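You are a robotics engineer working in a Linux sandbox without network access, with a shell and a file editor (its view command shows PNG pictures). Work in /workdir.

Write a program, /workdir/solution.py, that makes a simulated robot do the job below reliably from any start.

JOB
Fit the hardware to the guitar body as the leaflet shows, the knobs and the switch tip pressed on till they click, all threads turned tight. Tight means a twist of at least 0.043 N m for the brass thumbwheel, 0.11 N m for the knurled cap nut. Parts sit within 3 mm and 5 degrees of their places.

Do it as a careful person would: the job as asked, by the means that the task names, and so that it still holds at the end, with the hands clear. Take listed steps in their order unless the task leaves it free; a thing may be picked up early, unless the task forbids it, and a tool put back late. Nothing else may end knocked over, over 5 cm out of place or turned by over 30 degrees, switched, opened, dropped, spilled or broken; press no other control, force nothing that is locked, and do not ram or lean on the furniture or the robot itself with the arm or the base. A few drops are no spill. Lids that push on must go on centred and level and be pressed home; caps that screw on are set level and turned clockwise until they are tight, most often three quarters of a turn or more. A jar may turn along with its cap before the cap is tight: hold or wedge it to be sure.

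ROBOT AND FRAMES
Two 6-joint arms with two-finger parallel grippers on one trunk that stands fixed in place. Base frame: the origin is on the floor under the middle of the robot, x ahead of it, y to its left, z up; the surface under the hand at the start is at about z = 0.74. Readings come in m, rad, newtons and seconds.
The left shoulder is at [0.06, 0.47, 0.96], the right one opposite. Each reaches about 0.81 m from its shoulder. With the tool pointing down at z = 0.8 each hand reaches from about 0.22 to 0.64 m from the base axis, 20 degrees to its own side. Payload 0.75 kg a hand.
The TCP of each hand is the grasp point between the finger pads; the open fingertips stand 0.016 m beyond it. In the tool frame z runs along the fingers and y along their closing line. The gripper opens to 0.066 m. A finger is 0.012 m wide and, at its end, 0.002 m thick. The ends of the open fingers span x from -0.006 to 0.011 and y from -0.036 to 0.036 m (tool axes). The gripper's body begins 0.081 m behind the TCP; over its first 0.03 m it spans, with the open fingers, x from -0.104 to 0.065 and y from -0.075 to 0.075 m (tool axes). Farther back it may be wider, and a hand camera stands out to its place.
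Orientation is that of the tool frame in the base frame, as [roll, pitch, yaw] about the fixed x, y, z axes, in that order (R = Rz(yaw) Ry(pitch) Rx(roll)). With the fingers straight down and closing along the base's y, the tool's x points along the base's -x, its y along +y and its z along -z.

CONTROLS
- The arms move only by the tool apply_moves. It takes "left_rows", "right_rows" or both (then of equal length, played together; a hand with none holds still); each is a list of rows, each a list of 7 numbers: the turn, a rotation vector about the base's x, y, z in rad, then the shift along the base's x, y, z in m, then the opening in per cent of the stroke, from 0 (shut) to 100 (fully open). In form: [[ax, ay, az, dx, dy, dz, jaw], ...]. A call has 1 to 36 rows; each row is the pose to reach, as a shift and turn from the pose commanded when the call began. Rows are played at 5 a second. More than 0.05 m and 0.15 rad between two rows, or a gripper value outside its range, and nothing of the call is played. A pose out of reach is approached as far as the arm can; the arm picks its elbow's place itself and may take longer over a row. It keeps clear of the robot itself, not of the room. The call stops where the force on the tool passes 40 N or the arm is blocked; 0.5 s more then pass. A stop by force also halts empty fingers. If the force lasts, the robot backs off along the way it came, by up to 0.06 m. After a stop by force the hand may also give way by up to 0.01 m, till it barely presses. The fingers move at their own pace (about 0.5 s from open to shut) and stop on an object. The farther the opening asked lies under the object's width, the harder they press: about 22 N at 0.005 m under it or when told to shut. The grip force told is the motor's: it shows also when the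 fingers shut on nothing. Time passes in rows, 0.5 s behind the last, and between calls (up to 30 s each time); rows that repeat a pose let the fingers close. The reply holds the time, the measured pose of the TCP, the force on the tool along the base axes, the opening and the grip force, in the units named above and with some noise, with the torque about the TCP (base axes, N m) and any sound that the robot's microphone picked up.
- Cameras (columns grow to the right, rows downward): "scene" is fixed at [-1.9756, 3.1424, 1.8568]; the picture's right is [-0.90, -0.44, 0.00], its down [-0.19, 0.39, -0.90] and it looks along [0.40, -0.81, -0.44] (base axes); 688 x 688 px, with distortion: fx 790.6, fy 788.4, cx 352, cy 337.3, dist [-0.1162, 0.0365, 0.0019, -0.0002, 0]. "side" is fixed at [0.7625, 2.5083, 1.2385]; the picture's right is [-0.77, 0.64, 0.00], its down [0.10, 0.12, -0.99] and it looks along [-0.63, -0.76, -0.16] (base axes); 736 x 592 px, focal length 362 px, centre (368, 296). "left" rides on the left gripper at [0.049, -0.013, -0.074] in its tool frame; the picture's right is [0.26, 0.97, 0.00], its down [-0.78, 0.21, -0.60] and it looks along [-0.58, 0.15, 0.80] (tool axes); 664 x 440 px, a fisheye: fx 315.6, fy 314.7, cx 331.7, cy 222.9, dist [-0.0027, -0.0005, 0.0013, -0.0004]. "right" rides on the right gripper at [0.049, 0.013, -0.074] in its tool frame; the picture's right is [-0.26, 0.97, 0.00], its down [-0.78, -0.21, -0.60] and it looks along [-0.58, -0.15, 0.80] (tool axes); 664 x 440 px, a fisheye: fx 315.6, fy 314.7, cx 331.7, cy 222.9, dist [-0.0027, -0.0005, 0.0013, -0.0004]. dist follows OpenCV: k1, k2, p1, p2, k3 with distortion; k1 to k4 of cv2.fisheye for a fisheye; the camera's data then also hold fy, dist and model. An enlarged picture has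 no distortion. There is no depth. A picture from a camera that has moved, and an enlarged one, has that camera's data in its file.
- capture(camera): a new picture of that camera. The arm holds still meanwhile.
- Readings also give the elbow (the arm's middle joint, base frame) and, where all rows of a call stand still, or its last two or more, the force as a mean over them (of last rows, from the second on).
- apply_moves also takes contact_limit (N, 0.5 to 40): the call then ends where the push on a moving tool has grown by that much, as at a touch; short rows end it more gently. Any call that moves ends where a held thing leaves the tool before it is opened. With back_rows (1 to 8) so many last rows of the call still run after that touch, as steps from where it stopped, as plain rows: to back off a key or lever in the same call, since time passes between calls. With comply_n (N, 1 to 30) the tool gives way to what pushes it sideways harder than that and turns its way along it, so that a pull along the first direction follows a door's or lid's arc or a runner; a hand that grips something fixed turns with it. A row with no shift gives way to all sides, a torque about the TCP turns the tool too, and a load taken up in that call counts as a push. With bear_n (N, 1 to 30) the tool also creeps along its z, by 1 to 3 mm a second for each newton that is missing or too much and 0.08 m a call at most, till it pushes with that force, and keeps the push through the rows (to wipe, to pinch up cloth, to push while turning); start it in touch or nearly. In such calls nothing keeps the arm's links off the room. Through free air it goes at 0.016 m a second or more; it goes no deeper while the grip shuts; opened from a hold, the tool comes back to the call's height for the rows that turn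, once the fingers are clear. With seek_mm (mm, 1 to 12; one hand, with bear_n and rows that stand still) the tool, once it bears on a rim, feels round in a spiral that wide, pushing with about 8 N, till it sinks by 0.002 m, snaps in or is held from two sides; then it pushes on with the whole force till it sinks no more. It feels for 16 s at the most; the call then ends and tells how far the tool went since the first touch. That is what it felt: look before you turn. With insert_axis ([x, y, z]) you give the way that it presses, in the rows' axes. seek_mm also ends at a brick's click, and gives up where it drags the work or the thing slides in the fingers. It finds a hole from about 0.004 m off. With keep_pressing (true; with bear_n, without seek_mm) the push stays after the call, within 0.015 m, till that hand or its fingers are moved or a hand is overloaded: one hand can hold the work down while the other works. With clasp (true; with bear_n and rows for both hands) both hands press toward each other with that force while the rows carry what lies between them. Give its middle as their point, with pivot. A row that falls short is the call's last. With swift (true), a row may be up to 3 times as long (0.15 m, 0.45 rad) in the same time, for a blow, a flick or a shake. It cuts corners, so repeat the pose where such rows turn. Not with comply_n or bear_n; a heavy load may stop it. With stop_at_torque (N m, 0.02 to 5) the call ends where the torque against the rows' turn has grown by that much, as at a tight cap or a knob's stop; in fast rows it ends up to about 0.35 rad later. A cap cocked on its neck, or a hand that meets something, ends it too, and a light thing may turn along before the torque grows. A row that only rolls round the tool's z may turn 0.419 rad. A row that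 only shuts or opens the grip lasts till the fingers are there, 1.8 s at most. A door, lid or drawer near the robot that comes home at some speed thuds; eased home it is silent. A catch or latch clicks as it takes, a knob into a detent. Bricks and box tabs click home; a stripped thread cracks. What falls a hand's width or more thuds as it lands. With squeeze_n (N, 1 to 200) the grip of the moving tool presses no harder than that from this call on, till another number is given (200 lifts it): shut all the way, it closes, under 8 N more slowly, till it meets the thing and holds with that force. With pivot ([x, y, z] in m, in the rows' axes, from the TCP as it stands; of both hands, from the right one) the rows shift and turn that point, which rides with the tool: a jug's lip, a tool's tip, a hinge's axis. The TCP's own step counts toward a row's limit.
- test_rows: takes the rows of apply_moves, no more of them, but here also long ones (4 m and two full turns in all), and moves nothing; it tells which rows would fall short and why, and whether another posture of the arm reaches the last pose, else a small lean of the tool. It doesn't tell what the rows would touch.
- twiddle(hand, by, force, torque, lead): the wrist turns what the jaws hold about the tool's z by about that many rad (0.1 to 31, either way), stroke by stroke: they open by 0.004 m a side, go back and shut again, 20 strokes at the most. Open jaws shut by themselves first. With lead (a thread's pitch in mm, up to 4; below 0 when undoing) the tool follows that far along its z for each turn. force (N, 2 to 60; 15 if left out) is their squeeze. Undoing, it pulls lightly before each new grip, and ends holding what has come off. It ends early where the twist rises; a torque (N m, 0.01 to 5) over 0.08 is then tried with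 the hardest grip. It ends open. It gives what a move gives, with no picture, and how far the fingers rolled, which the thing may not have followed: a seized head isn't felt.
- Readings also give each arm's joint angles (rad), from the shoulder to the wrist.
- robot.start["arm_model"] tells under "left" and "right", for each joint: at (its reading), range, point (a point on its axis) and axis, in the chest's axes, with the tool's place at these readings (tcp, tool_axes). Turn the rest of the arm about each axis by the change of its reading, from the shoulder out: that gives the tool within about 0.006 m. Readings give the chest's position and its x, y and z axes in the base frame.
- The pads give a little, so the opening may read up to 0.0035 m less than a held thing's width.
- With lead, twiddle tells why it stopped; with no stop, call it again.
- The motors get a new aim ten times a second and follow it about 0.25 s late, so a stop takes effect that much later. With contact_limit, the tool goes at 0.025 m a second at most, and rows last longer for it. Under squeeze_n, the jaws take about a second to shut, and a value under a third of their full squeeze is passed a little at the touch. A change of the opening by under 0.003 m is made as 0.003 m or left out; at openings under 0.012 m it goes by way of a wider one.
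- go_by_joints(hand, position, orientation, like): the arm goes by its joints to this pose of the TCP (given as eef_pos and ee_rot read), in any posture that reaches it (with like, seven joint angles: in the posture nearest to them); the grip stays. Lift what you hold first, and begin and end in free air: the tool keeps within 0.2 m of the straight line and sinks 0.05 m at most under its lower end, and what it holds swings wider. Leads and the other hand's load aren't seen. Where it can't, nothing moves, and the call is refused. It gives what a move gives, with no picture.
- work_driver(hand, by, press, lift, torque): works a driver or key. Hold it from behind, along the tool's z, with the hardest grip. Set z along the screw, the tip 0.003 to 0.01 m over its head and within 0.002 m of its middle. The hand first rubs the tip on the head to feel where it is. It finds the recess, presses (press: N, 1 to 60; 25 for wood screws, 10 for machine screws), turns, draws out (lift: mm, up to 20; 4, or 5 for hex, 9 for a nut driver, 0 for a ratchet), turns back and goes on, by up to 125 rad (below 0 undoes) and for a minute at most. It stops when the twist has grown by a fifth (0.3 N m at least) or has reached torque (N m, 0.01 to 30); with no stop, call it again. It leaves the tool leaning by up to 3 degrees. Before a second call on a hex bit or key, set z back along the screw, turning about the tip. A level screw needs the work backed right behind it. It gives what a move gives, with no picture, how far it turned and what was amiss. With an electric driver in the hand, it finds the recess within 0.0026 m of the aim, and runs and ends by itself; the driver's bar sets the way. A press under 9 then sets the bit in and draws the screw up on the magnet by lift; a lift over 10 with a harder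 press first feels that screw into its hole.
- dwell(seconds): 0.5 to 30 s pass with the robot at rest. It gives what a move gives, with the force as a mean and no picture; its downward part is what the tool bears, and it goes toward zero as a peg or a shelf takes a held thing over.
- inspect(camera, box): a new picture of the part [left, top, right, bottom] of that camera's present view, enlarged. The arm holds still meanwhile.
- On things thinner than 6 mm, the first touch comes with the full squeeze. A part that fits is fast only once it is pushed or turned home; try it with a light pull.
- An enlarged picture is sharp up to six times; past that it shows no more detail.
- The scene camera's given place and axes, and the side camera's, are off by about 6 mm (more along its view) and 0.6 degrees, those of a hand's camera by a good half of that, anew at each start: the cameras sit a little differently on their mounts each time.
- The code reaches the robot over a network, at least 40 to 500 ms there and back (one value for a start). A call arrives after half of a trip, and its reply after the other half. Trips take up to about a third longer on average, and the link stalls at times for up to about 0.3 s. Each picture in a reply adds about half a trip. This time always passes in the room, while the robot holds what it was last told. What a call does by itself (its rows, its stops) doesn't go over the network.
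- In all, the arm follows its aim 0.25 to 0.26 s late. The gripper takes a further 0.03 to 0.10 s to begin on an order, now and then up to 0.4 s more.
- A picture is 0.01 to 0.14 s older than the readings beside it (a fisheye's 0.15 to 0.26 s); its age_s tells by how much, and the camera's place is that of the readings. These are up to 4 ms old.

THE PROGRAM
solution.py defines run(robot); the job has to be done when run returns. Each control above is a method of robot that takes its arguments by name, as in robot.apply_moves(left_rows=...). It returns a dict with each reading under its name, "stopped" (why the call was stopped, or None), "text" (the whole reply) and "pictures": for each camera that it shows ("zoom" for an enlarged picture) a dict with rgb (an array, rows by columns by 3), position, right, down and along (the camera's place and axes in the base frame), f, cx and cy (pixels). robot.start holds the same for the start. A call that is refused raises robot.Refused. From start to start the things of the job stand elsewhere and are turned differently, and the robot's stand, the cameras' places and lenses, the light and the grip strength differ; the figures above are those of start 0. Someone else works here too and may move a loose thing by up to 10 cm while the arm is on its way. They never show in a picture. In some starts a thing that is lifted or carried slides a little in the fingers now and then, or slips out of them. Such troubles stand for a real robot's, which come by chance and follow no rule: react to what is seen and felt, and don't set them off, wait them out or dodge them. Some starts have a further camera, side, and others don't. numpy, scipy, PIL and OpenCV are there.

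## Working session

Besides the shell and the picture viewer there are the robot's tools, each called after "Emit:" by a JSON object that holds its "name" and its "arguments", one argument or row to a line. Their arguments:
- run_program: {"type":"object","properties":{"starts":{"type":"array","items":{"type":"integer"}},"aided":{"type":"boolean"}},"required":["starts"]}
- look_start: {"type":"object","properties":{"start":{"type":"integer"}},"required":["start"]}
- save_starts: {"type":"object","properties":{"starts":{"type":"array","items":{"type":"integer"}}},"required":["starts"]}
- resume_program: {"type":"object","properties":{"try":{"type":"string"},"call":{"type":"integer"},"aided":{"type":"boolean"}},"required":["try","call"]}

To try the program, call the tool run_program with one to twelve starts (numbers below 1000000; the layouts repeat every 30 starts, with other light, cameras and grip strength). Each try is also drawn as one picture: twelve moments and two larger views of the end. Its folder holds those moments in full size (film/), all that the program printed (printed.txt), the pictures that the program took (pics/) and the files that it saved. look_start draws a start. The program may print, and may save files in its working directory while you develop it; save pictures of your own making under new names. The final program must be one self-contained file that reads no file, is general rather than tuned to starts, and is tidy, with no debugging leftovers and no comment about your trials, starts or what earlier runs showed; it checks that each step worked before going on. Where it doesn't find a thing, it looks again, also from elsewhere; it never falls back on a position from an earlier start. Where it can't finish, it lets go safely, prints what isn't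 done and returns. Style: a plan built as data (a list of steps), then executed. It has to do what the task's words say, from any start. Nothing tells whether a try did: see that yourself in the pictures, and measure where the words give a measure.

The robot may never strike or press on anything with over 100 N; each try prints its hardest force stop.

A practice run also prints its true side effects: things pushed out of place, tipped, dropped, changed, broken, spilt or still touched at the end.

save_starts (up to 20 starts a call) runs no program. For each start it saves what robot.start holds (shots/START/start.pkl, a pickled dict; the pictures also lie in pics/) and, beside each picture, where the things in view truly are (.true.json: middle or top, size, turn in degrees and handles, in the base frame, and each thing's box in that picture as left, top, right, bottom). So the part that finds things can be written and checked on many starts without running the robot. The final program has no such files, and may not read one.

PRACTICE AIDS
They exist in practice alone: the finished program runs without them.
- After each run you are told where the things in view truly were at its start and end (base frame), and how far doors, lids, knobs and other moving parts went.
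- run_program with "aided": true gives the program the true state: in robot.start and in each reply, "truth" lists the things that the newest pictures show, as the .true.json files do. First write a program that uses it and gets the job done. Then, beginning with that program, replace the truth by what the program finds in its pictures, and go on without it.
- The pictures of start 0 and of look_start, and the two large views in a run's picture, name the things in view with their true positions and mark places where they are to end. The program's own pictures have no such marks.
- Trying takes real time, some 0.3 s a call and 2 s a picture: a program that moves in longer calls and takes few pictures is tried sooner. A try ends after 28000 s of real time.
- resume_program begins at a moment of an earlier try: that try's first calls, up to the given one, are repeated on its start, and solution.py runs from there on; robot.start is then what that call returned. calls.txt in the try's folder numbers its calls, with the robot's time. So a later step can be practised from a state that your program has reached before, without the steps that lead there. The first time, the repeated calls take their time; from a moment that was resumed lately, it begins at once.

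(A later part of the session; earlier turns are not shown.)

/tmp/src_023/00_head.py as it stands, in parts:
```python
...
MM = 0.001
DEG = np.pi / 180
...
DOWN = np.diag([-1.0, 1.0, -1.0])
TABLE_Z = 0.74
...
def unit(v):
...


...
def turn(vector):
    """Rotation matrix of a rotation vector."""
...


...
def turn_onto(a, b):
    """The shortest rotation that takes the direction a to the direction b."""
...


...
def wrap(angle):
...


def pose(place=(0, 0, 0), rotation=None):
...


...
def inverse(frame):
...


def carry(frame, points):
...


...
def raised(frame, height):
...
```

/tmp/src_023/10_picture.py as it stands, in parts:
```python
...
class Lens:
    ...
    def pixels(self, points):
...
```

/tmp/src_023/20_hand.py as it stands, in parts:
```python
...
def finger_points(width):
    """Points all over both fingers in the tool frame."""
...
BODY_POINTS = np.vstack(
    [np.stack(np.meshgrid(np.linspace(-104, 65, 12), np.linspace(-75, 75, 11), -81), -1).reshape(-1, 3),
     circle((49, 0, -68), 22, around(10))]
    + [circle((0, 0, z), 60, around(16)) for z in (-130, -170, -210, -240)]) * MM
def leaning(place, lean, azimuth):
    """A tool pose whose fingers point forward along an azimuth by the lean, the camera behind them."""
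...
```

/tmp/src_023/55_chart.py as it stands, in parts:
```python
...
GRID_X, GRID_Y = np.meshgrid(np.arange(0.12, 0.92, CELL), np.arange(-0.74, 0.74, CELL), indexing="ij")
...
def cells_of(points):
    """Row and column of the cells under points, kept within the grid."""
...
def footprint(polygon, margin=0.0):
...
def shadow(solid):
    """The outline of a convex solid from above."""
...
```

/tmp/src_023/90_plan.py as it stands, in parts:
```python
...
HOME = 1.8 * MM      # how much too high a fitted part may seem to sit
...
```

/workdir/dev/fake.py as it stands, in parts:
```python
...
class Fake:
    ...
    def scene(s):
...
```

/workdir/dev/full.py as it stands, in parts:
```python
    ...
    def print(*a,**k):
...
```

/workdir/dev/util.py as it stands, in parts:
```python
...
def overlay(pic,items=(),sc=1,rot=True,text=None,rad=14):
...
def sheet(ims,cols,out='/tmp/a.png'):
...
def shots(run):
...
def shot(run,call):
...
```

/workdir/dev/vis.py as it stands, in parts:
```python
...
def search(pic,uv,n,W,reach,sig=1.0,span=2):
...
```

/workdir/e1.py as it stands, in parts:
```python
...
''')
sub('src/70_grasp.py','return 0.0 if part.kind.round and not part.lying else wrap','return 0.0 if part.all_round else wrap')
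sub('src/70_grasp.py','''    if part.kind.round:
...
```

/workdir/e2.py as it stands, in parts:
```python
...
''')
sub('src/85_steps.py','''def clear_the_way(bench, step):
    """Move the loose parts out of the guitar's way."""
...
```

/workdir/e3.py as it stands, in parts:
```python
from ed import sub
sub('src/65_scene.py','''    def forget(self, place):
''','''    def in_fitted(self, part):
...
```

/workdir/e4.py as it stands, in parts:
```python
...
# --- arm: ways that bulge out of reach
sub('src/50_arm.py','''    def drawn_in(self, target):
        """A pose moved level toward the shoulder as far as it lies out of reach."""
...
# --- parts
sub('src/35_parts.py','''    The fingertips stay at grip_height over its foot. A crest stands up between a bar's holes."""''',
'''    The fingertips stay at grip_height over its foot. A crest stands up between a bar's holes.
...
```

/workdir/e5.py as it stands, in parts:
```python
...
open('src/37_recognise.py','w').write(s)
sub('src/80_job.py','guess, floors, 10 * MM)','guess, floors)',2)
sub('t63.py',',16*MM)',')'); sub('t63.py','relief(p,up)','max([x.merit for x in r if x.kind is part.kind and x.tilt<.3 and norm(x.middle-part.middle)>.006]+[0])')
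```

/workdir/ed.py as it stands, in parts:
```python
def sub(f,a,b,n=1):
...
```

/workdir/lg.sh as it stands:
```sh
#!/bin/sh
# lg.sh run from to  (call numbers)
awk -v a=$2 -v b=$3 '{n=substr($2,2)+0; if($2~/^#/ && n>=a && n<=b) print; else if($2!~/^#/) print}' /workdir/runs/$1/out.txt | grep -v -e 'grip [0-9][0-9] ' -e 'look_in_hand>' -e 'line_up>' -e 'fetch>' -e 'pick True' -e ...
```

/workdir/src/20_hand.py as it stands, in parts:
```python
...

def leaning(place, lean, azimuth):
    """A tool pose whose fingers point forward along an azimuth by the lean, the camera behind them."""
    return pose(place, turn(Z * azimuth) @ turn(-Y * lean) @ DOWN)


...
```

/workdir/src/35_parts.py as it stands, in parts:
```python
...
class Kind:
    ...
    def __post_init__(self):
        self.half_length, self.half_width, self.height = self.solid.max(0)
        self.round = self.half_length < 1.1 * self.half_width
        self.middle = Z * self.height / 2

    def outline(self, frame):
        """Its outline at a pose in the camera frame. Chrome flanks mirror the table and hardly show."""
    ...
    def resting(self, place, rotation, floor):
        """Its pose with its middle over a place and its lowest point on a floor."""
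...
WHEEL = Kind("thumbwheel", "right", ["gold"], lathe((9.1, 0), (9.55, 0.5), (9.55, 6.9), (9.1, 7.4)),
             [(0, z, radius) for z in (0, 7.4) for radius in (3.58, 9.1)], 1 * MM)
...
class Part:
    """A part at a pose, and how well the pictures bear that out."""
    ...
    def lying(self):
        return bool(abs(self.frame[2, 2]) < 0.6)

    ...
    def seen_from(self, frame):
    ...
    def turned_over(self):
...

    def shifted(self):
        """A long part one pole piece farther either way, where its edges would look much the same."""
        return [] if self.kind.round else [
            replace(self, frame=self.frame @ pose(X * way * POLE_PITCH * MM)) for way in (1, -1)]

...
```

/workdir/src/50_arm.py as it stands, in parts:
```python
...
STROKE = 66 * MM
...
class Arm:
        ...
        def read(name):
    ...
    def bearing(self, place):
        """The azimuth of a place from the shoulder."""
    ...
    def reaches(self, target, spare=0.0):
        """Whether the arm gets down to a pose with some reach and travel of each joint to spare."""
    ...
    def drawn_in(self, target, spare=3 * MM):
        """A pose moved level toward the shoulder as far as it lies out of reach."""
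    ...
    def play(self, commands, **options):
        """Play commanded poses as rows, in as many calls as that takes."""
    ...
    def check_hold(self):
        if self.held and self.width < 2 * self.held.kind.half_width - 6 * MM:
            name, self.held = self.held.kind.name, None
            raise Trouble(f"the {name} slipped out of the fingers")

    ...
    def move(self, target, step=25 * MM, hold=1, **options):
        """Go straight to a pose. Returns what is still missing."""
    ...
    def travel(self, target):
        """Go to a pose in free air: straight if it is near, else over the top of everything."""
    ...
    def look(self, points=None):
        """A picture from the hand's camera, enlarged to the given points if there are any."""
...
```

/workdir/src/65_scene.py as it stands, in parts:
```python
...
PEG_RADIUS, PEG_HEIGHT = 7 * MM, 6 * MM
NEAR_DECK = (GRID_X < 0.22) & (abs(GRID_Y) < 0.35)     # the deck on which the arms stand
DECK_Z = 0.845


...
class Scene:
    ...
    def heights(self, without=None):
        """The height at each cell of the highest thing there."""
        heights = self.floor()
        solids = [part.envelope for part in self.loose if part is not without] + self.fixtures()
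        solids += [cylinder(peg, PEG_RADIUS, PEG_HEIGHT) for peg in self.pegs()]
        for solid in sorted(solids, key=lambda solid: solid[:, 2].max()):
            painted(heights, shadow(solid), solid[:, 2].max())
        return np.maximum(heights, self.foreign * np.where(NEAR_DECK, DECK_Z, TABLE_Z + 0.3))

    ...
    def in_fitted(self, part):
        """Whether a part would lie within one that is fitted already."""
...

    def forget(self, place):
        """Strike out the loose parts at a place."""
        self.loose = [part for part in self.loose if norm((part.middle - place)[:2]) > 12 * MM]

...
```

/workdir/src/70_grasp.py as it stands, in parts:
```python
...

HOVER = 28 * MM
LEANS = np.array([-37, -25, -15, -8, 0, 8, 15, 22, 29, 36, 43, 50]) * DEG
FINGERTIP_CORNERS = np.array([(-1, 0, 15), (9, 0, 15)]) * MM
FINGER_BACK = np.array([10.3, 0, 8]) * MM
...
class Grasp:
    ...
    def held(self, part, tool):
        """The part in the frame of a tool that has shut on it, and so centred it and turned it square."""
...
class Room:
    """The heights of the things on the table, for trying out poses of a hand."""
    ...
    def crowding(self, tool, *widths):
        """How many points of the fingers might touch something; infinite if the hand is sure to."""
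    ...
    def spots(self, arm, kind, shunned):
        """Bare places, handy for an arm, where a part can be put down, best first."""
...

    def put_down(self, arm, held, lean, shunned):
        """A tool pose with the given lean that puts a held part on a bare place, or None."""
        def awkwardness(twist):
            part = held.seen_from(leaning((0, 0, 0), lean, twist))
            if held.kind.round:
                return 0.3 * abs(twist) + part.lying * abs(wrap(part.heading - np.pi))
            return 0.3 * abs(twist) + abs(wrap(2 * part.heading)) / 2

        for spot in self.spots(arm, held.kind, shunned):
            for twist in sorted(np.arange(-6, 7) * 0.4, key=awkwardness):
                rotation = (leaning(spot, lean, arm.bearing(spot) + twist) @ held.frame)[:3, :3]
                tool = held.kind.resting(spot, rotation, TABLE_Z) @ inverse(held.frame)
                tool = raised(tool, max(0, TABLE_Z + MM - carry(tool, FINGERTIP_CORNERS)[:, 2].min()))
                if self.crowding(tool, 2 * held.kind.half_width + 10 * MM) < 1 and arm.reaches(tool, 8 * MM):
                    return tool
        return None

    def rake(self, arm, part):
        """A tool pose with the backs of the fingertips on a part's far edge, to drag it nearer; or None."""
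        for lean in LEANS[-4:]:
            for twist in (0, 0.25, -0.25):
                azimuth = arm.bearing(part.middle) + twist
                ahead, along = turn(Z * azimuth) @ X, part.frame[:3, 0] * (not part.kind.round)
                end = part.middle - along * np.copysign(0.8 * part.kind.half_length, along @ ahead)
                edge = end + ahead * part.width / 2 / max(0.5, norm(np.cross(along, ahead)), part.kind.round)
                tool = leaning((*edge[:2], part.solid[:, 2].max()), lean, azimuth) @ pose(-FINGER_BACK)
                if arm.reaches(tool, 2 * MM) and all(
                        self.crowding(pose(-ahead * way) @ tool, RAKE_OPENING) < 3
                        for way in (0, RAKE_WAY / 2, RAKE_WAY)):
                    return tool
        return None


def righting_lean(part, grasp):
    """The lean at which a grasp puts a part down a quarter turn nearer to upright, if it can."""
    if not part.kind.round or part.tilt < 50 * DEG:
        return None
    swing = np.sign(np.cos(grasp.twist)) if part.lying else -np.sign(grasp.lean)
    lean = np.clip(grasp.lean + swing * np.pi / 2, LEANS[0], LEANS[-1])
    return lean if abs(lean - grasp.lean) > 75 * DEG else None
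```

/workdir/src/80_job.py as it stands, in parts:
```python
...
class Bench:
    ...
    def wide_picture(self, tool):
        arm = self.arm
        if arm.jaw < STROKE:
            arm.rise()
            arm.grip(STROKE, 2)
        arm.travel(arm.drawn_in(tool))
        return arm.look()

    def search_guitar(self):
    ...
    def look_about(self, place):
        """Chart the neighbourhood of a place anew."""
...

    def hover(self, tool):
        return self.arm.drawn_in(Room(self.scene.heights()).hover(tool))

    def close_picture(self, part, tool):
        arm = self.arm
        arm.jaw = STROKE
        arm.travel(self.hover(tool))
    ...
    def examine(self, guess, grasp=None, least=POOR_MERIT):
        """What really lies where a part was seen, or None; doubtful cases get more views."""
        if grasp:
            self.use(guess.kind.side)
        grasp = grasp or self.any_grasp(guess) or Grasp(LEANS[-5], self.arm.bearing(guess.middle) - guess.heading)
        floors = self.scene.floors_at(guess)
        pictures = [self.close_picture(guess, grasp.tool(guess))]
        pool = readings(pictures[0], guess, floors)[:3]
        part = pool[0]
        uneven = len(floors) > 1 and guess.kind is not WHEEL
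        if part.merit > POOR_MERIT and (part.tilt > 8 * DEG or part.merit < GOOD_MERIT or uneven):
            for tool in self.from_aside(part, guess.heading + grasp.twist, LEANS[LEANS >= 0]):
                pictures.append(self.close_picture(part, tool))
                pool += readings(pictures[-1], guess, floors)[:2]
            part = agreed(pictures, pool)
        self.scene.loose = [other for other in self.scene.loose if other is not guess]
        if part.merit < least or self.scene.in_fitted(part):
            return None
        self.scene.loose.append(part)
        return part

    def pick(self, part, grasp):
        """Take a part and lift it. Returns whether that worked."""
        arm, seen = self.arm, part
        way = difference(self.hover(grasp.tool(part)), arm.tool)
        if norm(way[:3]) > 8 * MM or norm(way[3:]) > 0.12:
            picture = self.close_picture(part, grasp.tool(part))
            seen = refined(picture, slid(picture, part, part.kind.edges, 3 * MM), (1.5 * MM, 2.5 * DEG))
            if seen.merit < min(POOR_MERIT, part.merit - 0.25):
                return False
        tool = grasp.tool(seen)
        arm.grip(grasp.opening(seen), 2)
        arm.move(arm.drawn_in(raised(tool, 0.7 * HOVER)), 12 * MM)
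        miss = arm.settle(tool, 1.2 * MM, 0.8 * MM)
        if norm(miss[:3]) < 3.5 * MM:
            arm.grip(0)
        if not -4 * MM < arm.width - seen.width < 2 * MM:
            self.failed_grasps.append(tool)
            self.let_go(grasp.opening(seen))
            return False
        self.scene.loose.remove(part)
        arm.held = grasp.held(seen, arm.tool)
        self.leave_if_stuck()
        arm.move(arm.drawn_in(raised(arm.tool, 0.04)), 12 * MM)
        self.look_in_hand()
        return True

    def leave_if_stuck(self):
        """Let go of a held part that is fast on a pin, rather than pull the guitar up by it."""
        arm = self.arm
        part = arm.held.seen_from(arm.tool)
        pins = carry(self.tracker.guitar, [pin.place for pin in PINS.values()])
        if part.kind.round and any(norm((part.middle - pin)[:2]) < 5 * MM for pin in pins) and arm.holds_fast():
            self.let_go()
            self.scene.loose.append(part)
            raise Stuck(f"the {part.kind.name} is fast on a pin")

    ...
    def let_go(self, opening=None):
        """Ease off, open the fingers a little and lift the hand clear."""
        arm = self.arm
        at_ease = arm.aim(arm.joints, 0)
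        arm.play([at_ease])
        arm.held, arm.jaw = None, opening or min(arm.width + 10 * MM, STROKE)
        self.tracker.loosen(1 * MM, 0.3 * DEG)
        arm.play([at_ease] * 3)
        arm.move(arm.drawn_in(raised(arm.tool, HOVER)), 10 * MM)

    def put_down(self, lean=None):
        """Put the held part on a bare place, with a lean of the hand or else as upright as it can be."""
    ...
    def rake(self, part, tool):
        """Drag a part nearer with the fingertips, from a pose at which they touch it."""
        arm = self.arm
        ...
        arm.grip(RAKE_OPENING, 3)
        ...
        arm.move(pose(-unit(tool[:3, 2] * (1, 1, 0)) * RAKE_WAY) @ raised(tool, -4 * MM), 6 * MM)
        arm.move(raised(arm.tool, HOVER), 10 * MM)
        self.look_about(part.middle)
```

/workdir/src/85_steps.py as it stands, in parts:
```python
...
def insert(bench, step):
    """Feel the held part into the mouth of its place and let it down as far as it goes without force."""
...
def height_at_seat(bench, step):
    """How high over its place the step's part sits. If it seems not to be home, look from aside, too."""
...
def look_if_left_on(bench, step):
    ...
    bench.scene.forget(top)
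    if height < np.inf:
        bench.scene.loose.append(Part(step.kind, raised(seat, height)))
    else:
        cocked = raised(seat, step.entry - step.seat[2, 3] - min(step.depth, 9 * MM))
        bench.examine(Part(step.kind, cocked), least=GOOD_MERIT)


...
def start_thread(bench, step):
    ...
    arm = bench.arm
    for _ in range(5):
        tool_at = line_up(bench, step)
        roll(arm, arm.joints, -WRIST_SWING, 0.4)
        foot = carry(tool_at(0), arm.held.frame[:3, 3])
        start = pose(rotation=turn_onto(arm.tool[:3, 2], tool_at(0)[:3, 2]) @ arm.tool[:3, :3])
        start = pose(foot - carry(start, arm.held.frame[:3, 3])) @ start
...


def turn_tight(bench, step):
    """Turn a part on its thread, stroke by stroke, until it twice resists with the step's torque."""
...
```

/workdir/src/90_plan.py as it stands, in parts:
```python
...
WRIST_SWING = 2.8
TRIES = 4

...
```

```bash
cd /workdir; cat dev/fake.py; cat t61.py; cat t62.py; cat t63.py t64.py
```

```text
"""planner smoke test: perfect kinematics and perception"""
exec(open('/workdir/dev/util.py').read())
import types, traceback
LAY=pickle.load(open('/workdir/layouts.pkl','rb'))
START=pickle.load(open('/workdir/shots/0/start.pkl','rb'))
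KN={'brass thumbwheel':WHEEL,'knurled cap nut':NUT,'control knob':KNOB,'switch tip':TIP,'bridge':BRIDGE,'stop tailpiece':TAILPIECE,'cream pickup':CREAM_PICKUP,'black pickup':BLACK_PICKUP}
def layout(n,rng):
    parts=[];G=(.568,-.014);board=None
    for t in LAY[n]:
        c=np.array(t['centre'])
        if t['name']=='guitar body': G=c[:2]
        if t['name']=='peg board': board=flat_pose(c[0],c[1],.74,np.radians(t['yaw']+90))
        k=KN.get(t['name'])
        if k:
            R=turn(Z*np.radians(t['yaw']+90))
            if t['tilt']: R=turn(Z*rng.uniform(0,6.28))@turn(Y*np.radians(90 if t['tilt']>80 else t['tilt']))
            parts.append(Part(k,k.resting(c,R,t['foot_top_z'][0])))
    for k,cnt in((WHEEL,2),(NUT,2),(KNOB,2),(TIP,1)):
        while sum(p.kind is k for p in parts)<cnt: parts.append(Part(k,flat_pose(rng.uniform(.35,.68),rng.uniform(-.58,-.54),.74)))
    return parts,np.array([G[0],G[1]-.018,0]),board
class Fake:
    class Refused(Exception): pass
    def __init__(s,parts,place,board):
        s.y0=place[1]; s.start=START; s.parts,s.place,s.board=parts,place,board; s.t=0; s.n=0; s.events=[]
        s.arm={h:Arm(s,h) for h in('left','right')}; s.held={h:None for h in s.arm}; s.cmd={h:a.reading for h,a in s.arm.items()}; s.turned={}; s.heard=''; s.pinned=None
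    def reply(s,stopped=None):
        r=dict(stopped=stopped,text=s.heard,clock=s.t); s.heard=''; s.n+=1; s.t+=.8
        for h,a in s.arm.items():
            T=a.chain.forward(a.joints)
            r.update({h+'_eef_pos':T[:3,3],h+'_ee_rot':Rotation.from_matrix(T[:3,:3]).as_euler('xyz'),h+'_joint angles':np.insert(a.joints,2,0),h+'_gripper_width':a.width,h+'_ft_force':np.zeros(3),h+'_torque':np.zeros(3)})
        return r
    def setj(s,h,q,check=True):
        a=s.arm[h]; old=a.tool; dq=q[5]-a.joints[5]; a.joints=q; H=s.held[h]
        if isinstance(H,Part):
            H.frame=a.tool@inverse(old)@H.frame; s.turned[id(H)]=s.turned.get(id(H),0)+dq*s.onpin(H)
            if H.kind in(KNOB,TIP) and s.onpin(H) and H.frame[2,3]<.782+(.0034 if H.kind is KNOB else .0136): s.heard='heard: snap'
        elif H=='post':
            g=Tracker.frame_at(s.place); p=carry(g,HANDLE.place)[:2]; d=(a.tool-old)[:2,3]; l=p-g[:2,3]
            yaw=s.place[2]+(l[0]*d[1]-l[1]*d[0])/SWING_AREA; g=flat_pose(*(p+d),0,yaw)@pose(-HANDLE.place); s.place=np.r_[g[:2,3],yaw]; s.H=None
        if H!='post':
            if s.H is None: s.H=s.scene().heights()
            P=carry(a.tool,BODY_POINTS); pen=(s.H[cells_of(P)]-P[:,2]).max()
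            if pen>0: s.events.append('body hits %.0f'%(pen*1000))
            if check:
                P=carry(a.tool,finger_points(a.width))
                if isinstance(H,Part): P=np.vstack([P,H.solid])
                pen=(s.H[cells_of(P)]-P[:,2]).max()
                if pen>-.005: s.events.append('travel hits %.0f'%(pen*1000))
    H=None
    def scene(s):
        tr=Tracker([]); tr.place=s.place; sc=Scene(tr); sc.board=s.board; sc.loose=[p for p in s.parts if p not in s.held.values()]
        sc.foreign=(GRID_X<.176)|(GRID_Y<s.y0-.61)|(GRID_Y>.59)|((GRID_X>.75)&(abs(GRID_Y)<.21)); return sc
    def onpin(s,p):
        return any(norm((carry(Tracker.frame_at(s.place),q.place)-p.middle)[:2])<.004 for q in PINS.values()) and p.frame[2,3]<.782+.0245
    def go_by_joints(s,hand,position,orientation,like):
        a=s.arm[hand]; T=pose(position,Rotation.from_euler('xyz',orientation).as_matrix()); q,m=a.chain.solve(T,np.array(like)[MOVING_JOINTS]); assert m<1e-3
        q0=a.joints
        for u in np.linspace(0,1,12)[1:]: s.setj(hand,q0+u*(q-q0))
        s.cmd[hand]=T; s.t+=1.5; return s.reply()
    def apply_moves(s,left_rows=None,right_rows=None,stop_at_torque=None):
        h='left' if left_rows else 'right'; rows=np.array(left_rows or right_rows); a=s.arm[h]; c0=s.cmd[h]; assert 0<len(rows)<=36
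        for r in rows:
            T=nudged(c0,np.r_[r[3:6],r[:3]]); d=difference(T,s.cmd[h]); assert norm(d[:3])<=.05 and norm(d[3:])<=.419 and 0<=r[6]<=100.0
            s.cmd[h]=T; H=s.held[h]; s.t+=.2
            q,m=a.chain.solve(T,a.joints)
            if m>.003: s.events.append('row short %.3f'%m)
            if not a.chain.allows(q,-.01): s.events.append('limit %s'%q)
            if abs(q-a.joints)[3]>.7: s.events.append('whirl %.1f'%(q-a.joints)[3])
            if isinstance(H,Part) and H.kind is NUT and s.turned.get(id(H),0)>3 and T[2,3]>a.chain.forward(a.joints)[2,3]+.0005: continue
            s.setj(h,q,False); s.jaw(h,r[6]/100*STROKE)
            if stop_at_torque and isinstance(H,Part) and s.turned[id(H)]>25: s.cmd[h]=a.chain.forward(a.joints); return s.reply('torque')
        return s.reply()
    def jaw(s,h,w):
        a=s.arm[h]; H=s.held[h]; pad=carry(a.tool,(PAD_X,0,.011))
        if H is not None:
            if w>a.width:
                s.held[h]=None; a.width=w; s.H=None
                if isinstance(H,Part):
                    G=Tracker.frame_at(s.place)
                    for st in PLAN:
                        if st.kind is H.kind and norm((carry(G,st.seat[:3,3])-H.frame[:3,3])[:2])<.004: H.frame=G@st.seat; return
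                    up=H.frame[2,2]
                    if H.kind.round: R=np.eye(3) if up>.85 else turn(X*np.pi) if up<-.85 else turn_onto(H.frame[:3,2],H.frame[:3,2]*(1,1,0))@H.frame[:3,:3]
                    else: R=turn(Z*yaw_of(H.frame))
                    drop=H.solid[:,2].min()-.74; H.frame=H.kind.resting(H.middle,R,.74); s.events.append('put %s %.0f,%.0f'%(H.kind.name,*(H.middle[:2]*1000))+(' drop %.0f'%(drop*1000) if abs(drop)>.003 else '')+(' tilt %.0f'%np.degrees(H.tilt) if H.tilt>.1 else ''))
            return
        if w==0:
            for p in s.parts:
                q=carry(inverse(p.frame),pad)
                if (abs(q-p.kind.middle)<np.array([p.kind.half_length,p.kind.half_width,p.kind.height/2])+.003).all():
                    s.held[h]=p; a.width=p.width-.001; s.H=None
                    if not s.onpin(p) and not p.kind.round: p.frame=a.tool@Grasp(0,0).held(p,a.tool).frame
                    return
            if norm((carry(Tracker.frame_at(s.place),HANDLE.place)-pad)[:2])<.006: s.held[h]='post'; a.width=.004; return
        a.width=w
    def dwell(s,seconds): return s.reply()
F=None
Arm.aim=lambda a,j,d:a.chain.forward(j); STIFFNESS=STIFFNESS*1e6
Arm.look=lambda a,p=None:types.SimpleNamespace(blockers=[],camera=a.camera)
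cloth_tone=lambda p:0; calibrate_mount=lambda p,m,w:(m,None)
def _obs(t,a,p,g=None): t.place=F.place.copy(); return t.guitar
Tracker.observe=_obs
def _sg(b): b.wide_picture(b.view(b.arm,*SEARCH_VIEWS[0])); _obs(b.tracker,0,0)
Bench.search_guitar=_sg
def _upd(sc,pics,complete=False):
    t=F.scene(); sc.board,sc.foreign=t.board,t.foreign; G=Tracker.frame_at(F.place)
    sc.loose=[Part(p.kind,flat_pose(*p.middle[:2],.74,yaw_of(p.frame))) for p in t.loose if not any(norm((carry(G,f.middle)-p.middle))<.004 for f in sc.tracker.fitted)]
Scene.update=_upd
def near(g,r=.015):
    p=min((p for p in F.parts if p.kind.name==g.kind.name),key=lambda p:norm((p.middle-g.middle)[:2]))
    return Part(p.kind,p.frame.copy(),float(norm((p.middle-g.middle)[:2])<r))
readings=lambda pic,g,fl,r:[near(g)]; agreed=lambda pics,pool:pool[0]; slid=lambda pic,p,*a:p; refined=lambda pic,p,*a,**k:near(p); in_hand=lambda pic,p,t:near(p)
_rake=Bench.rake
def rake(b,part,tool):
    p=min(F.parts,key=lambda q:norm(q.middle-part.middle)); c=carry(tool,FINGER_BACK); d=-unit(tool[:3,2]*(1,1,0))*RAKE_WAY*.8/10; F.events.append('rake '+p.kind.name)
    for _ in range(10):
        l=c-p.middle; a=(l[0]*d[1]-l[1]*d[0])/(l[:2]@l[:2]+p.kind.half_length**2/3); p.frame=pose(c+d,turn(Z*a))@pose(-c)@p.frame; c=c+d
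    F.H=None; _rake(b,part,tool)
Bench.rake=rake
def trial(n,edit=None):
    global F, print
    import builtins
    rng=np.random.default_rng(n); parts,place,board=layout(n%30,rng)
    if edit: edit(parts,rng)
    F=Fake(parts,place,board); said=[]; print=lambda *a:said.append(' '.join(a)); t0=time.time()
    try: run(F)
    except Exception: said.append(traceback.format_exc()[-900:])
    print=builtins.print
    if os.environ.get('V'): print('\n'.join(said))
    ev=[e for i,e in enumerate(F.events) if i==0 or e.split()[:2]!=F.events[i-1].split()[:2] or e.startswith('put')]
    print(n,'t%.0f n%d cpu%.0f yaw%.0f'%(F.t,F.n,time.time()-t0,np.degrees(F.place[2])),'; '.join(ev)[:260],'||',[s for s in said if not s.startswith(('done','NOT'))][:2],flush=True)
if __name__=='__main__':
    for n in sys.argv[1:]: trial(int(n))
exec(open('dev/util.py').read())
run='024_start41'; b=restore(run,10); L=[x for x in loadlog(run) if x[0]!='note']
a=b.arms['left']
for c in (745,746,747,748,751,752):
    r=L[c][2]
    if 'left_eef_pos' in r: a.note(r); print(c,L[c][0],a.tool[:3,3],a.spare_reach(a.tool),a.joints,a.spare_reach(raised(a.tool,HOVER)))
exec(open('dev/util.py').read())
import re
# all examine calls: guess from the log, first picture
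E=[]
for f in sorted(glob.glob('runs/02[0-4]*/out.txt')):
    run=f[5:-8]; T=open(f).read().splitlines(); S=None
    for k,l in enumerate(T):
        m=re.search(r'#(\d+) +examine> ([a-z ]+) \[(.*?)\] tilt (\d+) head (-?\d+) m(\S+)',l)
        if not m: continue
        e=next((x for x in T[k+1:k+40] if re.search(r'#\d+ +examine ',x) or 'PRINT' in x),'')
        if ' examine ' not in e: continue
        S=S or shots(run); c0,c1=int(m[1]),int(re.search(r'#(\d+)',e)[1])
        P=[s for s in S if c0<s['call']<=c1 and s['tag']=='close_picture']
        step=int(re.findall(r'==== STEP (\d+)','\n'.join(T[:k]))[-1])
        E.append(dict(run=run,step=step,kind=m[2],mid=np.array(m[3].split(),float)/1000,tilt=int(m[4]),head=int(m[5]),gm=float(m[6]),res=e.split('examine ')[1],shots=P))
pickle.dump(E,open('/tmp/examines.pkl','wb')); print(len(E))
exec(open('dev/util.py').read())
import re
E=pickle.load(open('/tmp/examines.pkl','rb')); half=int(sys.argv[1]); out=[]
for e in [e for e in E if not KINDS[e['kind']].round and e['shots']][half::2]:
    k=KINDS[e['kind']]; b=restore(e['run'],e['step']); d=e['shots'][0]; b.tracker.place=d['place']
    R=turn(Z*np.radians(e['head']))@turn(X*np.radians(e['tilt'])); guess=Part(k,pose(e['mid']-R@k.middle,R),e['gm'])
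    p=aspicture(d); p.cloth=d['cloth']; t0=time.time(); r=readings(p,guess,b.scene.floors_at(guess)); part=r[0]
    other=max([x.merit for x in r if x.kind is not part.kind or abs(x.tilt-part.tilt)>.5 or norm(x.middle-part.middle)>.006]+[0])
    m=re.search(r'\[(.*?)\] tilt (\d+).* m(\S+)',e['res']); tt=re.search(r'ttilt (\d+)',e['res'])
    dist=norm((np.array(m[1].split(),float)/1000-part.middle)[:2])*1000 if m else -1
    up=part if part.tilt<1.6 else part.turned_over()
    out.append((e['run'],d['call'],e['kind'],part.kind.name,float(m[3]) if m else -1,part.merit,other,dist,np.degrees(part.tilt),tt and int(tt[1]),max([x.merit for x in r if x.kind is part.kind and x.tilt<.3 and norm(x.middle-part.middle)>.006]+[0]),time.time()-t0))
pickle.dump(out,open(f'/tmp/o{half}.pkl','wb'))
import pickle,numpy as np
O=pickle.load(open('/tmp/o0.pkl','rb'))+pickle.load(open('/tmp/o1.pkl','rb'))
f=lambda o:'%s #%d %s->%s old %.2f new %.2f other %.2f d %.1f tilt %.0f true %s relief %.3f t%.1f'%o
for k in('bridge','tailpiece','cream pickup','black pickup'):
    A=[o for o in O if o[2]==k and o[9]==0 and o[4]>0]
    print(k,len(A),'merit',np.percentile([o[5] for o in A],[0,10,50]).round(2),'gap',np.percentile([o[5]-o[6] for o in A],[0,10,50]).round(2),'relief',np.percentile([o[10] for o in A],[0,5,50]).round(3),'t',np.mean([o[11] for o in A]).round(1))
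for o in sorted(O):
    if o[9]!=0 or o[4]<0 or o[2]!=o[3] or o[7]>1.5 or o[8]>5 or o[5]<o[4]-.15: print(f(o))
```

```bash
cd /workdir; rm -rf /tmp/src_024; cp -r src /tmp/src_024; cat > /tmp/ed1.py <<'EOF'
import sys; sys.path.insert(0,'/workdir')
from ed import sub
# ---- G: rolling long parts
sub('src/20_hand.py','''def leaning(place, lean, azimuth):
    """A tool pose whose fingers point forward along an azimuth by the lean, the camera behind them."""
    return pose(place, turn(Z * azimuth) @ turn(-Y * lean) @ DOWN)
''','''def leaning(place, lean, azimuth, heel=0.0):
    """A tool pose whose fingers point forward along an azimuth by the lean, and to its left by the heel."""
    return pose(place, turn(Z * azimuth) @ turn(X * heel) @ turn(-Y * lean) @ DOWN)
''')
sub('src/35_parts.py','''        return bool(abs(self.frame[2, 2]) < 0.6)''','''        return bool(abs(self.frame[2, 2]) < (0.6 if self.kind.round else 0.75))''')
sub('src/35_parts.py','''        self.middle = Z * self.height / 2
''','''        self.middle = Z * self.height / 2
        self.least_width = 2 * self.half_width if self.round else self.height
''')
sub('src/50_arm.py','''self.width < 2 * self.held.kind.half_width - 6 * MM:''','''self.width < self.held.kind.least_width - 6 * MM:''')
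sub('src/70_grasp.py','''    def put_down(self, arm, held, lean, shunned):
        """A tool pose with the given lean that puts a held part on a bare place, or None."""
        def awkwardness(twist):
            part = held.seen_from(leaning((0, 0, 0), lean, twist))
            if held.kind.round:
                return 0.3 * abs(twist) + part.lying * abs(wrap(part.heading - np.pi))
            return 0.3 * abs(twist) + abs(wrap(2 * part.heading)) / 2

        for spot in self.spots(arm, held.kind, shunned):
            for twist in sorted(np.arange(-6, 7) * 0.4, key=awkwardness):
                rotation = (leaning(spot, lean, arm.bearing(spot) + twist) @ held.frame)[:3, :3]
                tool = held.kind.resting(spot, rotation, TABLE_Z) @ inverse(held.frame)
                tool = raised(tool, max(0, TABLE_Z + MM - carry(tool, FINGERTIP_CORNERS)[:, 2].min()))
                if self.crowding(tool, 2 * held.kind.half_width + 10 * MM) < 1 and arm.reaches(tool, 8 * MM):
                    return tool
        return None
''','''    def put_down(self, arm, held, lean, shunned):
        """A tool pose with the given lean that puts a held part on a bare place, or None.

        A long part that is not upright is rolled toward that by heeling the hand over."""
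        def awkwardness(twist):
            part = held.seen_from(leaning((0, 0, 0), lean, twist))
            if held.kind.round:
                return 0.3 * abs(twist) + part.lying * abs(wrap(part.heading - np.pi))
            return 0.3 * abs(twist) + abs(wrap(2 * part.heading)) / 2

        opening = 2 * held.kind.half_width + 10 * MM
        for heel, spot in product(righting_heels(held), self.spots(arm, held.kind, shunned)):
            for twist in sorted(np.arange(-6, 7) * 0.4, key=awkwardness):
                rotation = (leaning(spot, lean, arm.bearing(spot) + twist, heel) @ held.frame)[:3, :3]
                tool = held.kind.resting(spot, rotation, TABLE_Z) @ inverse(held.frame)
                lowest = min(carry(tool, finger_points(opening))[:, 2].min() - 1 * MM,
                             carry(tool, BODY_POINTS)[:, 2].min() - 6.5 * MM)
                tool = raised(tool, max(0, TABLE_Z - lowest))
                if self.crowding(tool, opening) < 1 and arm.reaches(tool, 8 * MM):
                    return tool
        return None
''')
sub('src/70_grasp.py','''def righting_lean(part, grasp):''','''def righting_heels(held):
    """The heels of the hand, best first, at which a held long part is put down nearer to upright."""
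    if held.kind.round or held.frame[2, 2] < -0.5:
        return [0.0]
    heels = (62, 56, 0) if held.frame[2, 2] > 0.5 else (50, 44, 0)
    return np.copysign(heels, held.frame[1, 2]) * DEG


def righting_lean(part, grasp):''')
sub('src/80_job.py','''        arm.play([at_ease] * 3)
        arm.move(''','''        arm.play([at_ease] * 3)
        if abs(arm.tool[2, 1]) > 0.5:     # heeled over, with one finger under the part
            arm.move(arm.drawn_in(pose(-unit(arm.tool[:3, 2] * (1, 1, 0)) * HOVER) @ arm.tool), 10 * MM)
        arm.move(''')
sub('src/80_job.py','''        part = arm.held.seen_from(arm.tool)
        self.let_go()
        self.scene.loose.append(part)

    def restage''','''        part = arm.held.seen_from(arm.tool)
        self.let_go()
        self.scene.enter(part if part.kind.round else part.fallen(TABLE_Z))

    def restage''')
sub('src/35_parts.py','''    def shifted(self):''','''    def fallen(self, floor):
        """A long part that has dropped onto the face that is lowest."""
        down = -np.eye(3)[1 + abs(self.frame[2, 1:3]).argmax()] @ self.frame[:3, :3].T
        rotation = turn_onto(down, Z * np.sign(down[2])) @ self.frame[:3, :3]
        return replace(self, frame=self.kind.resting(self.middle, rotation, floor))

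    def shifted(self):''')
# ---- duplicates
sub('src/65_scene.py','''    def forget(self, place):''','''    def enter(self, part):
        """Note a loose part, instead of those that were thought to lie where it does."""
        under = footprint(shadow(part.solid), 2 * MM)
        self.loose = [other for other in self.loose if not under[cells_of(other.middle)]] + [part]

    def strike(self, part):
        self.loose = [other for other in self.loose if other is not part]

    def forget(self, place):''')
sub('src/80_job.py','''        self.scene.loose = [other for other in self.scene.loose if other is not guess]
        if part.merit < least or self.scene.in_fitted(part):
            return None
        self.scene.loose.append(part)
''','''        self.scene.strike(guess)
        if part.merit < least or self.scene.in_fitted(part):
            return None
        if part.kind is WHEEL and part.frame[:3, 2] @ guess.frame[:3, 2] < 0:     # its faces look alike
            part = part.turned_over()
        self.scene.enter(part)
''')
sub('src/80_job.py','''        self.scene.loose.remove(part)
''','''        self.scene.strike(part)
''')
sub('src/80_job.py','''            self.scene.loose.append(part)
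            raise Stuck''','''            self.scene.enter(part)
            raise Stuck''')
sub('src/80_job.py','''        arm.move(raised(arm.tool, HOVER), 10 * MM)
        self.look_about(part.middle)''','''        arm.move(raised(arm.tool, HOVER), 10 * MM)
        self.scene.strike(part)
        self.look_about(part.middle)''')
# ---- C
sub('src/85_steps.py','''    if height < np.inf:
        bench.scene.loose.append(Part(step.kind, raised(seat, height)))
''','''    if height < np.inf:
        part = Part(step.kind, raised(seat, height))
        spins_freely = step.kind is WHEEL and height < HOME     # as it does when it is upside down
        bench.scene.enter(part.turned_over() if spins_freely else part)
''')
sub('src/85_steps.py','''    for _ in range(5):
        tight = turn_tight(bench, step)
        height = height_at_seat(bench, step)
        if height == np.inf or tight and height < HOME:
''','''    for again in range(5):
        tight = turn_tight(bench, step)
        height = height_at_seat(bench, step)
        if height == np.inf or height < HOME and (tight or again):
''')
sub('src/90_plan.py','TRIES = 4','TRIES = 6')
# ---- D
sub('src/65_scene.py','''NEAR_DECK = (GRID_X < 0.22) & (abs(GRID_Y) < 0.35)     # the deck on which the arms stand
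DECK_Z = 0.845
''','''# How high a foreign thing is taken to be: the deck between the arms, their feet, or else a wall.
FOREIGN_Z = np.where(GRID_X > 0.22, 2.0, np.where(abs(GRID_Y) < 0.35, 0.845, 1.04))
''')
sub('src/65_scene.py','''self.foreign * np.where(NEAR_DECK, DECK_Z, TABLE_Z + 0.3))''','''self.foreign * FOREIGN_Z)''')
sub('src/70_grasp.py','''    def hover(self, tool):
        """The lowest pose over a tool pose at which the wide open fingers are clear of everything."""
        lifts = HOVER + np.arange(9) * 8 * MM
        return raised(tool, next((lift for lift in lifts if self.crowding(
            raised(tool, lift - 8 * MM), STROKE, STROKE / 2) < 1), lifts[-1]))
''','''    def kept_off(self, tool):
        """A tool pose moved toward the middle of the table as far as the hand would else hit something."""
        way = unit((TABLE_MIDDLE - tool[:3, 3]) * (1, 1, 0))
        trials = (pose(way * shift) @ tool for shift in np.arange(20) * 10 * MM)
        return next((trial for trial in trials if self.crowding(trial, STROKE) < np.inf), tool)

    def hover(self, tool):
        """The lowest pose over a tool pose at which the wide open fingers are clear of everything."""
        lifts = HOVER + np.arange(9) * 8 * MM
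        tool = raised(self.kept_off(raised(tool, lifts[-1])), -lifts[-1])
        return raised(tool, next((lift for lift in lifts if self.crowding(
            raised(tool, lift - 8 * MM), STROKE, STROKE / 2) < 1), lifts[-1]))
''')
sub('src/70_grasp.py','''HOVER = 28 * MM
''','''HOVER = 28 * MM
TABLE_MIDDLE = np.array([0.45, 0, TABLE_Z])
''')
sub('src/80_job.py','''        arm.travel(arm.drawn_in(tool))
        return arm.look()
''','''        arm.travel(arm.drawn_in(Room(self.scene.foreign * FOREIGN_Z).kept_off(tool)))
        return arm.look()
''')
sub('src/70_grasp.py','''            for twist in (0, 0.25, -0.25):''','''            for twist in (0, 0.25, -0.25, 0.7, -0.7, 1.2, -1.2):''')
EOF
python3 /tmp/ed1.py; grep -n "for lean in LEANS\[-4:\]" -A3 src/70_grasp.py
```

```text
159:        for lean in LEANS[-4:]:
160-            for twist in (0, 0.25, -0.25, 0.7, -0.7, 1.2, -1.2):
161-                azimuth = arm.bearing(part.middle) + twist
162-                ahead, along = turn(Z * azimuth) @ X, part.frame[:3, 0] * (not part.kind.round)
```

```bash
cd /workdir; cat > /tmp/ed2.py <<'EOF'
import sys; sys.path.insert(0,'/workdir')
from ed import sub
sub('src/80_job.py','self.scene.enter(part if part.kind.round else part.fallen(TABLE_Z))','self.scene.enter(part)')
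sub('src/35_parts.py','''    def fallen(self, floor):
        """A long part that has dropped onto the face that is lowest."""
        down = -np.eye(3)[1 + abs(self.frame[2, 1:3]).argmax()] @ self.frame[:3, :3].T
        rotation = turn_onto(down, Z * np.sign(down[2])) @ self.frame[:3, :3]
        return replace(self, frame=self.kind.resting(self.middle, rotation, floor))

''','')
sub('src/70_grasp.py','''        for lean in LEANS[-4:]:
            for twist in (0, 0.25, -0.25, 0.7, -0.7, 1.2, -1.2):
''','''        for twists in ((0, 0.25, -0.25), (0.7, -0.7, 1.2, -1.2)):
            for lean, twist in product(LEANS[-4:], twists):
''')
EOF
python3 /tmp/ed2.py; for r in runs/02[34]_*; do echo "== $r"; grep -a PRINT $r/out.txt | grep -v done: | cut -c1-110; grep -ac 'NOT done' $r/out.txt; done
```

```text
== runs/023_start1
 188.2 #132  PRINT thumbwheel onto the near post: FB
 601.2 #395  PRINT thumbwheel onto the near post: the thumbwheel is not home
 894.5 #620  PRINT thumbwheel onto the near post: the thumbwheel is not home
1199.0 #850  PRINT thumbwheel onto the near post: the thumbwheel is not home
11
== runs/023_start2
 146.0 #104  PRINT thumbwheel onto the near post: FC
 351.5 #235  PRINT thumbwheel onto the far post: FA
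 554.2 #356  PRINT bridge onto the posts: FB
 631.0 #423  PRINT tailpiece onto the studs: FC
 848.4 #579  PRINT tailpiece onto the studs: the tailpiece can't be picked up
1054.8 #732  PRINT tailpiece onto the studs: the tailpiece can't be picked up
1266.9 #885  PRINT tailpiece onto the studs: the tailpiece can't be picked up
8
== runs/023_start3
 142.7 #105  PRINT thumbwheel onto the near post: FA
 326.2 #225  PRINT thumbwheel onto the far post: FB
 488.6 #326  PRINT bridge onto the posts: FC
 707.6 #481  PRINT bridge onto the posts: the bridge can't be picked up
 918.5 #632  PRINT bridge onto the posts: the bridge can't be picked up
1134.6 #782  PRINT bridge onto the posts: the bridge can't be picked up
9
== runs/023_start4
 181.5 #130  PRINT thumbwheel onto the near post: FA
 374.5 #253  PRINT thumbwheel onto the far post: FB
 495.1 #356  PRINT thumbwheel onto the far post: no thumbwheel can be found
 687.1 #495  PRINT thumbwheel onto the far post: no thumbwheel can be found
 880.1 #634  PRINT thumbwheel onto the far post: no thumbwheel can be found
10
== runs/023_start5
 228.2 #143  PRINT thumbwheel onto the near post: the thumbwheel slipped out of the fingers
 314.9 #204  PRINT thumbwheel onto the near post: FB
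 818.1 #505  PRINT thumbwheel onto the near post: the thumbwheel is not home
1171.5 #745  PRINT thumbwheel onto the near post: the thumbwheel is not home
11
== runs/023_start6
 126.7 #84  PRINT thumbwheel onto the near post: FC
 354.8 #216  PRINT thumbwheel onto the far post: FA
 554.3 #333  PRINT bridge onto the posts: FB
 845.7 #516  PRINT bridge onto the posts: the bridge can't be picked up
1077.3 #666  PRINT bridge onto the posts: the bridge can't be picked up
1315.8 #819  PRINT bridge onto the posts: the bridge can't be picked up
9
== runs/024_start31
 195.6 #119  PRINT thumbwheel onto the near post: FB
 666.3 #363  PRINT bridge onto the posts: FB
 810.4 #459  PRINT tailpiece onto the studs: FB
 928.1 #541  PRINT cap nut onto the near stud: FC
1215.8 #686  PRINT cap nut onto the far stud: FB
1655.8 #927  PRINT black pickup into the bridge cavity: FB
1808.0 #1028  PRINT knob onto the first shaft: FB
2006.1 #1155  PRINT switch tip onto the lever: FB
0
== runs/024_start33
 142.8 #100  PRINT thumbwheel onto the near post: FB
 398.8 #262  PRINT thumbwheel onto the far post: the thumbwheel slipped out of the fingers
1474.1 #706  PRINT thumbwheel onto the far post: the thumbwheel is not home
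2556.3 #1140  PRINT thumbwheel onto the far post: the thumbwheel is not home
3621.2 #1570  PRINT thumbwheel onto the far post: the thumbwheel is not home
10
== runs/024_start35
 147.8 #91  PRINT bring the guitar body within reach: the cap nut slipped out of the fingers
 474.3 #262  PRINT thumbwheel onto the far post: FB
 696.5 #392  PRINT bridge onto the posts: the bridge slipped out of the fingers
 782.2 #452  PRINT bridge onto the posts: FB
 932.6 #557  PRINT tailpiece onto the studs: FB
1411.0 #832  PRINT cap nut onto the far stud: FB
1767.5 #1029  PRINT cream pickup into the neck cavity: the cream pickup is not home
1870.0 #1094  PRINT cream pickup into the neck cavity: the cream pickup can't be moved
1972.6 #1158  PRINT cream pickup into the neck cavity: the cream pickup can't be moved
2078.4 #1223  PRINT cream pickup into the neck cavity: the cream pickup can't be moved
5
== runs/024_start36
 370.9 #236  PRINT bridge onto the posts: FA
 515.7 #357  PRINT tailpiece onto the studs: FA
 653.0 #466  PRINT cap nut onto the near stud: FA
 844.5 #575  PRINT cap nut onto the far stud: FC
1096.4 #730  PRINT cream pickup into the neck cavity: FA
1261.9 #869  PRINT knob onto the first shaft: FA
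1427.4 #1009  PRINT switch tip onto the lever: FA
1686.0 #1188  PRINT switch tip onto the lever: no switch tip can be found
1900.5 #1337  PRINT switch tip onto the lever: no switch tip can be found
2133.1 #1490  PRINT switch tip onto the lever: no switch tip can be found
1
== runs/024_start39
 170.7 #123  PRINT thumbwheel onto the near post: FB
 393.2 #268  PRINT thumbwheel onto the far post: FB
 504.3 #346  PRINT thumbwheel onto the far post: the thumbwheel slipped out of the fingers
 573.6 #396  PRINT thumbwheel onto the far post: the right hand was stopped on its way
 639.4 #446  PRINT thumbwheel onto the far post: the right hand was stopped on its way
10
== runs/024_start41
 523.7 #318  PRINT tailpiece onto the studs: FA
 824.1 #499  PRINT cap nut onto the far stud: FA
1088.3 #662  PRINT black pickup into the bridge cavity: FA
1201.8 #750  PRINT knob onto the first shaft: FC
1205.2 #752  PRINT knob onto the first shaft: the left hand can't follow a way
1321.1 #843  PRINT knob onto the second shaft: FB
1444.2 #934  PRINT switch tip onto the lever: FC
0
```

```bash
cd /workdir; cat > t65.py <<'EOF'
exec(open('dev/util.py').read())
import re
U=[]
for f in sorted(glob.glob('runs/02[0-4]*/out.txt')):
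    run=f[5:-8]; T=open(f).read().splitlines(); S=shots(run); step=0; last=0
    for k,l in enumerate(T):
        m=re.search(r'==== STEP (\d+)',l)
        if m: step=int(m[1])
        m=re.search(r'#(\d+) +update ',l)
        if not m: continue
        c=int(m[1]); W=[s for s in S if s['call']<=c and s['tag']=='wide_picture']
        prev=T[k-1]
        n=2 if 'look_about>' in prev else 10 if step==0 else 5
        if 'look_about>' not in prev and 'survey>' not in prev: print('?',run,prev); continue
        U.append(dict(run=run,step=step,call=c,shots=W[-n:],res=l.split('update ')[1]))
pickle.dump(U,open('/tmp/updates.pkl','wb')); print(len(U), [sum(len(u['shots'])==n for u in U) for n in (2,5,10)])
u=[u for u in U if u['run']=='024_start36'][-1]
print(u['res']); print([t for s in u['shots'] for t in s['truth'] if t['name']=='switch tip'])
EOF
python3 t65.py
```

```text
244 [81, 119, 44]
switch tip 318 68 m0.46
[{'name': 'switch tip', 'centre': [0.328, 0.06, 0.787], 'size': [0.011, 0.011, 0.017], 'yaw': 65.0, 'tilt': 90, 'foot_top_z': [0.781, 0.794]}, {'name': 'switch tip', 'centre': [0.328, 0.06, 0.787], 'size': [0.011, 0.011, 0.017], 'yaw': 65.0, 'tilt': 90, 'foot_top_z': [0.781, 0.794]}, {'name': 'switch tip', 'centre': [0.328, 0.06, 0.787], 'size': [0.011, 0.011, 0.017], 'yaw': 65.0, 'tilt': 90, 'foot_top_z': [0.781, 0.794]}, {'name': 'switch tip', 'centre': [0.328, 0.06, 0.787], 'size': [0.011, 0.011, 0.017], 'yaw': 65.0, 'tilt': 90, 'foot_top_z': [0.781, 0.794]}]
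```

```bash
cd /workdir; ./lg.sh 024_start36 1009 1190 200 | grep -v -e 'move miss' | head -60
```

```text
#1009 PRINT switch tip onto the lever: FA
#1009 recover> 
#1013 study_guitar> 
#1017 glance_at_guitar [-0.2 -0.2 0.6] [-0.1 0.1 -0. ] place [385.9 -22.1] 326.8 true [394.7 -28.7] -33
#1020 glance_at_guitar [ 1. -0.8 0.7] [-0.1 -0.3 -0. ] place [386. -22.7] 326.8 true [394.7 -28.7] -33
#1020 survey> 
#1035 update bridge 320 70 m0.56; switch tip 442 178 m0.44; switch tip 440 118 m0.41; switch tip 620 124 m0.37; switch tip 538 118 m0.36; switch tip 632 90 m0.33; switch tip 622 68 m0.31
#1035 look_if_left_on> 
#1039 glance_at_guitar [ 0.3 -0.2 0.4] [ 0.1 -0. 0.1] place [386.1 -22.9] 326.8 true [394.7 -28.7] -33
#1040 seen_at_seat inf | true off [-16.3 28.1] foot -1 tilt 90
#1044 glance_at_guitar [ 0.7 -0.7 0.9] [ 0. -0.1 -0.1] place [386.3 -23.2] 326.8 true [394.7 -28.7] -33
#1045 seen_at_seat inf | true off [-16.3 28.1] foot -1 tilt 90
#1049 glance_at_guitar [-1.1 0.3 0.6] [ 0.1 -0.1 -0. ] place [386. -23.1] 326.8 true [394.7 -28.7] -33
#1050 seen_at_seat inf | true off [-16.3 28.1] foot -1 tilt 90
#1050 examine> switch tip [317.8 33.8 809.7] tilt 0 head 0 m1.00 None
#1062 examine None
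#1062 examine> bridge [320. 70. 744.5] tilt 0 head 84 m0.56 None
#1067 examine None
#1067 look_about> 
#1074 update cap nut 372 -146 m0.71; cap nut 298 -100 m0.55; switch tip 318 68 m0.44
#1074 examine> switch tip [318. 68. 748.3] tilt 0 head 0 m0.44 None
#1077 examine None
#1079 survey> 
#1093 update bridge 320 70 m0.55; switch tip 442 180 m0.46; switch tip 442 118 m0.41; switch tip 620 124 m0.36; switch tip 540 116 m0.34; switch tip 632 98 m0.33; switch tip 628 80 m0.31
#1093 examine> switch tip [442. 180. 748.3] tilt 0 head 0 m0.46 None
#1097 examine None
#1097 look_about> 
#1104 update cap nut 372 -144 m0.53; switch tip 318 68 m0.46
#1104 examine> switch tip [318. 68. 748.3] tilt 0 head 0 m0.46 None
#1107 examine None
#1107 survey> 
#1123 update switch tip 318 68 m0.46; cap nut 372 -144 m0.53
#1123 examine> switch tip [318. 68. 748.3] tilt 0 head 0 m0.46 None
#1126 examine None
#1128 survey> 
#1142 update bridge 320 70 m0.56; switch tip 444 180 m0.49; switch tip 442 118 m0.42; switch tip 618 126 m0.38; switch tip 538 118 m0.36; switch tip 626 74 m0.33; switch tip 628 114 m0.32; switch tip 
#1142 examine> switch tip [442. 118. 790.3] tilt 0 head 0 m0.42 None
#1145 examine None
#1145 look_about> 
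#1152 update switch tip 318 68 m0.47; switch tip 440 -400 m0.42; switch tip 494 -390 m0.34; switch tip 530 -384 m0.34; switch tip 620 112 m0.33; switch tip 626 90 m0.31
#1152 examine> switch tip [ 440. -400. 748.3] tilt 0 head 0 m0.42 lean 29 twist 75 off 0
#1155 examine None
#1155 look_about> 
#1162 update switch tip 520 -244 m0.30; switch tip 318 68 m0.47; switch tip 620 112 m0.33; switch tip 626 90 m0.31
#1162 examine> switch tip [620. 112. 748.3] tilt 0 head 0 m0.33 None
#1166 examine None
#1166 look_about> 
#1173 update switch tip 320 70 m0.32
#1173 survey> 
#1188 update switch tip 318 68 m0.47
#1188 PRINT switch tip onto the lever: no switch tip can be found
#1188 recover> 
```

```bash
cd /workdir; cat > t66.py <<'EOF'
exec(open('dev/util.py').read())
ims=[]
for c in (1035,1074,1076,1077):
    try: d,p=shot('024_start36',c)
    except IndexError: continue
    px=p.pixels(carry(inverse(p.camera),[[.328,.06,.787],[.318,.068,.748]]))
    im=overlay(p,[(px[:1],(0,255,0)),(px[1:],(0,0,255))],sc=1,rad=40,text=str(c)); ims.append(im)
sheet(ims,2)
EOF
python3 t66.py
```

```text
(no output)
```

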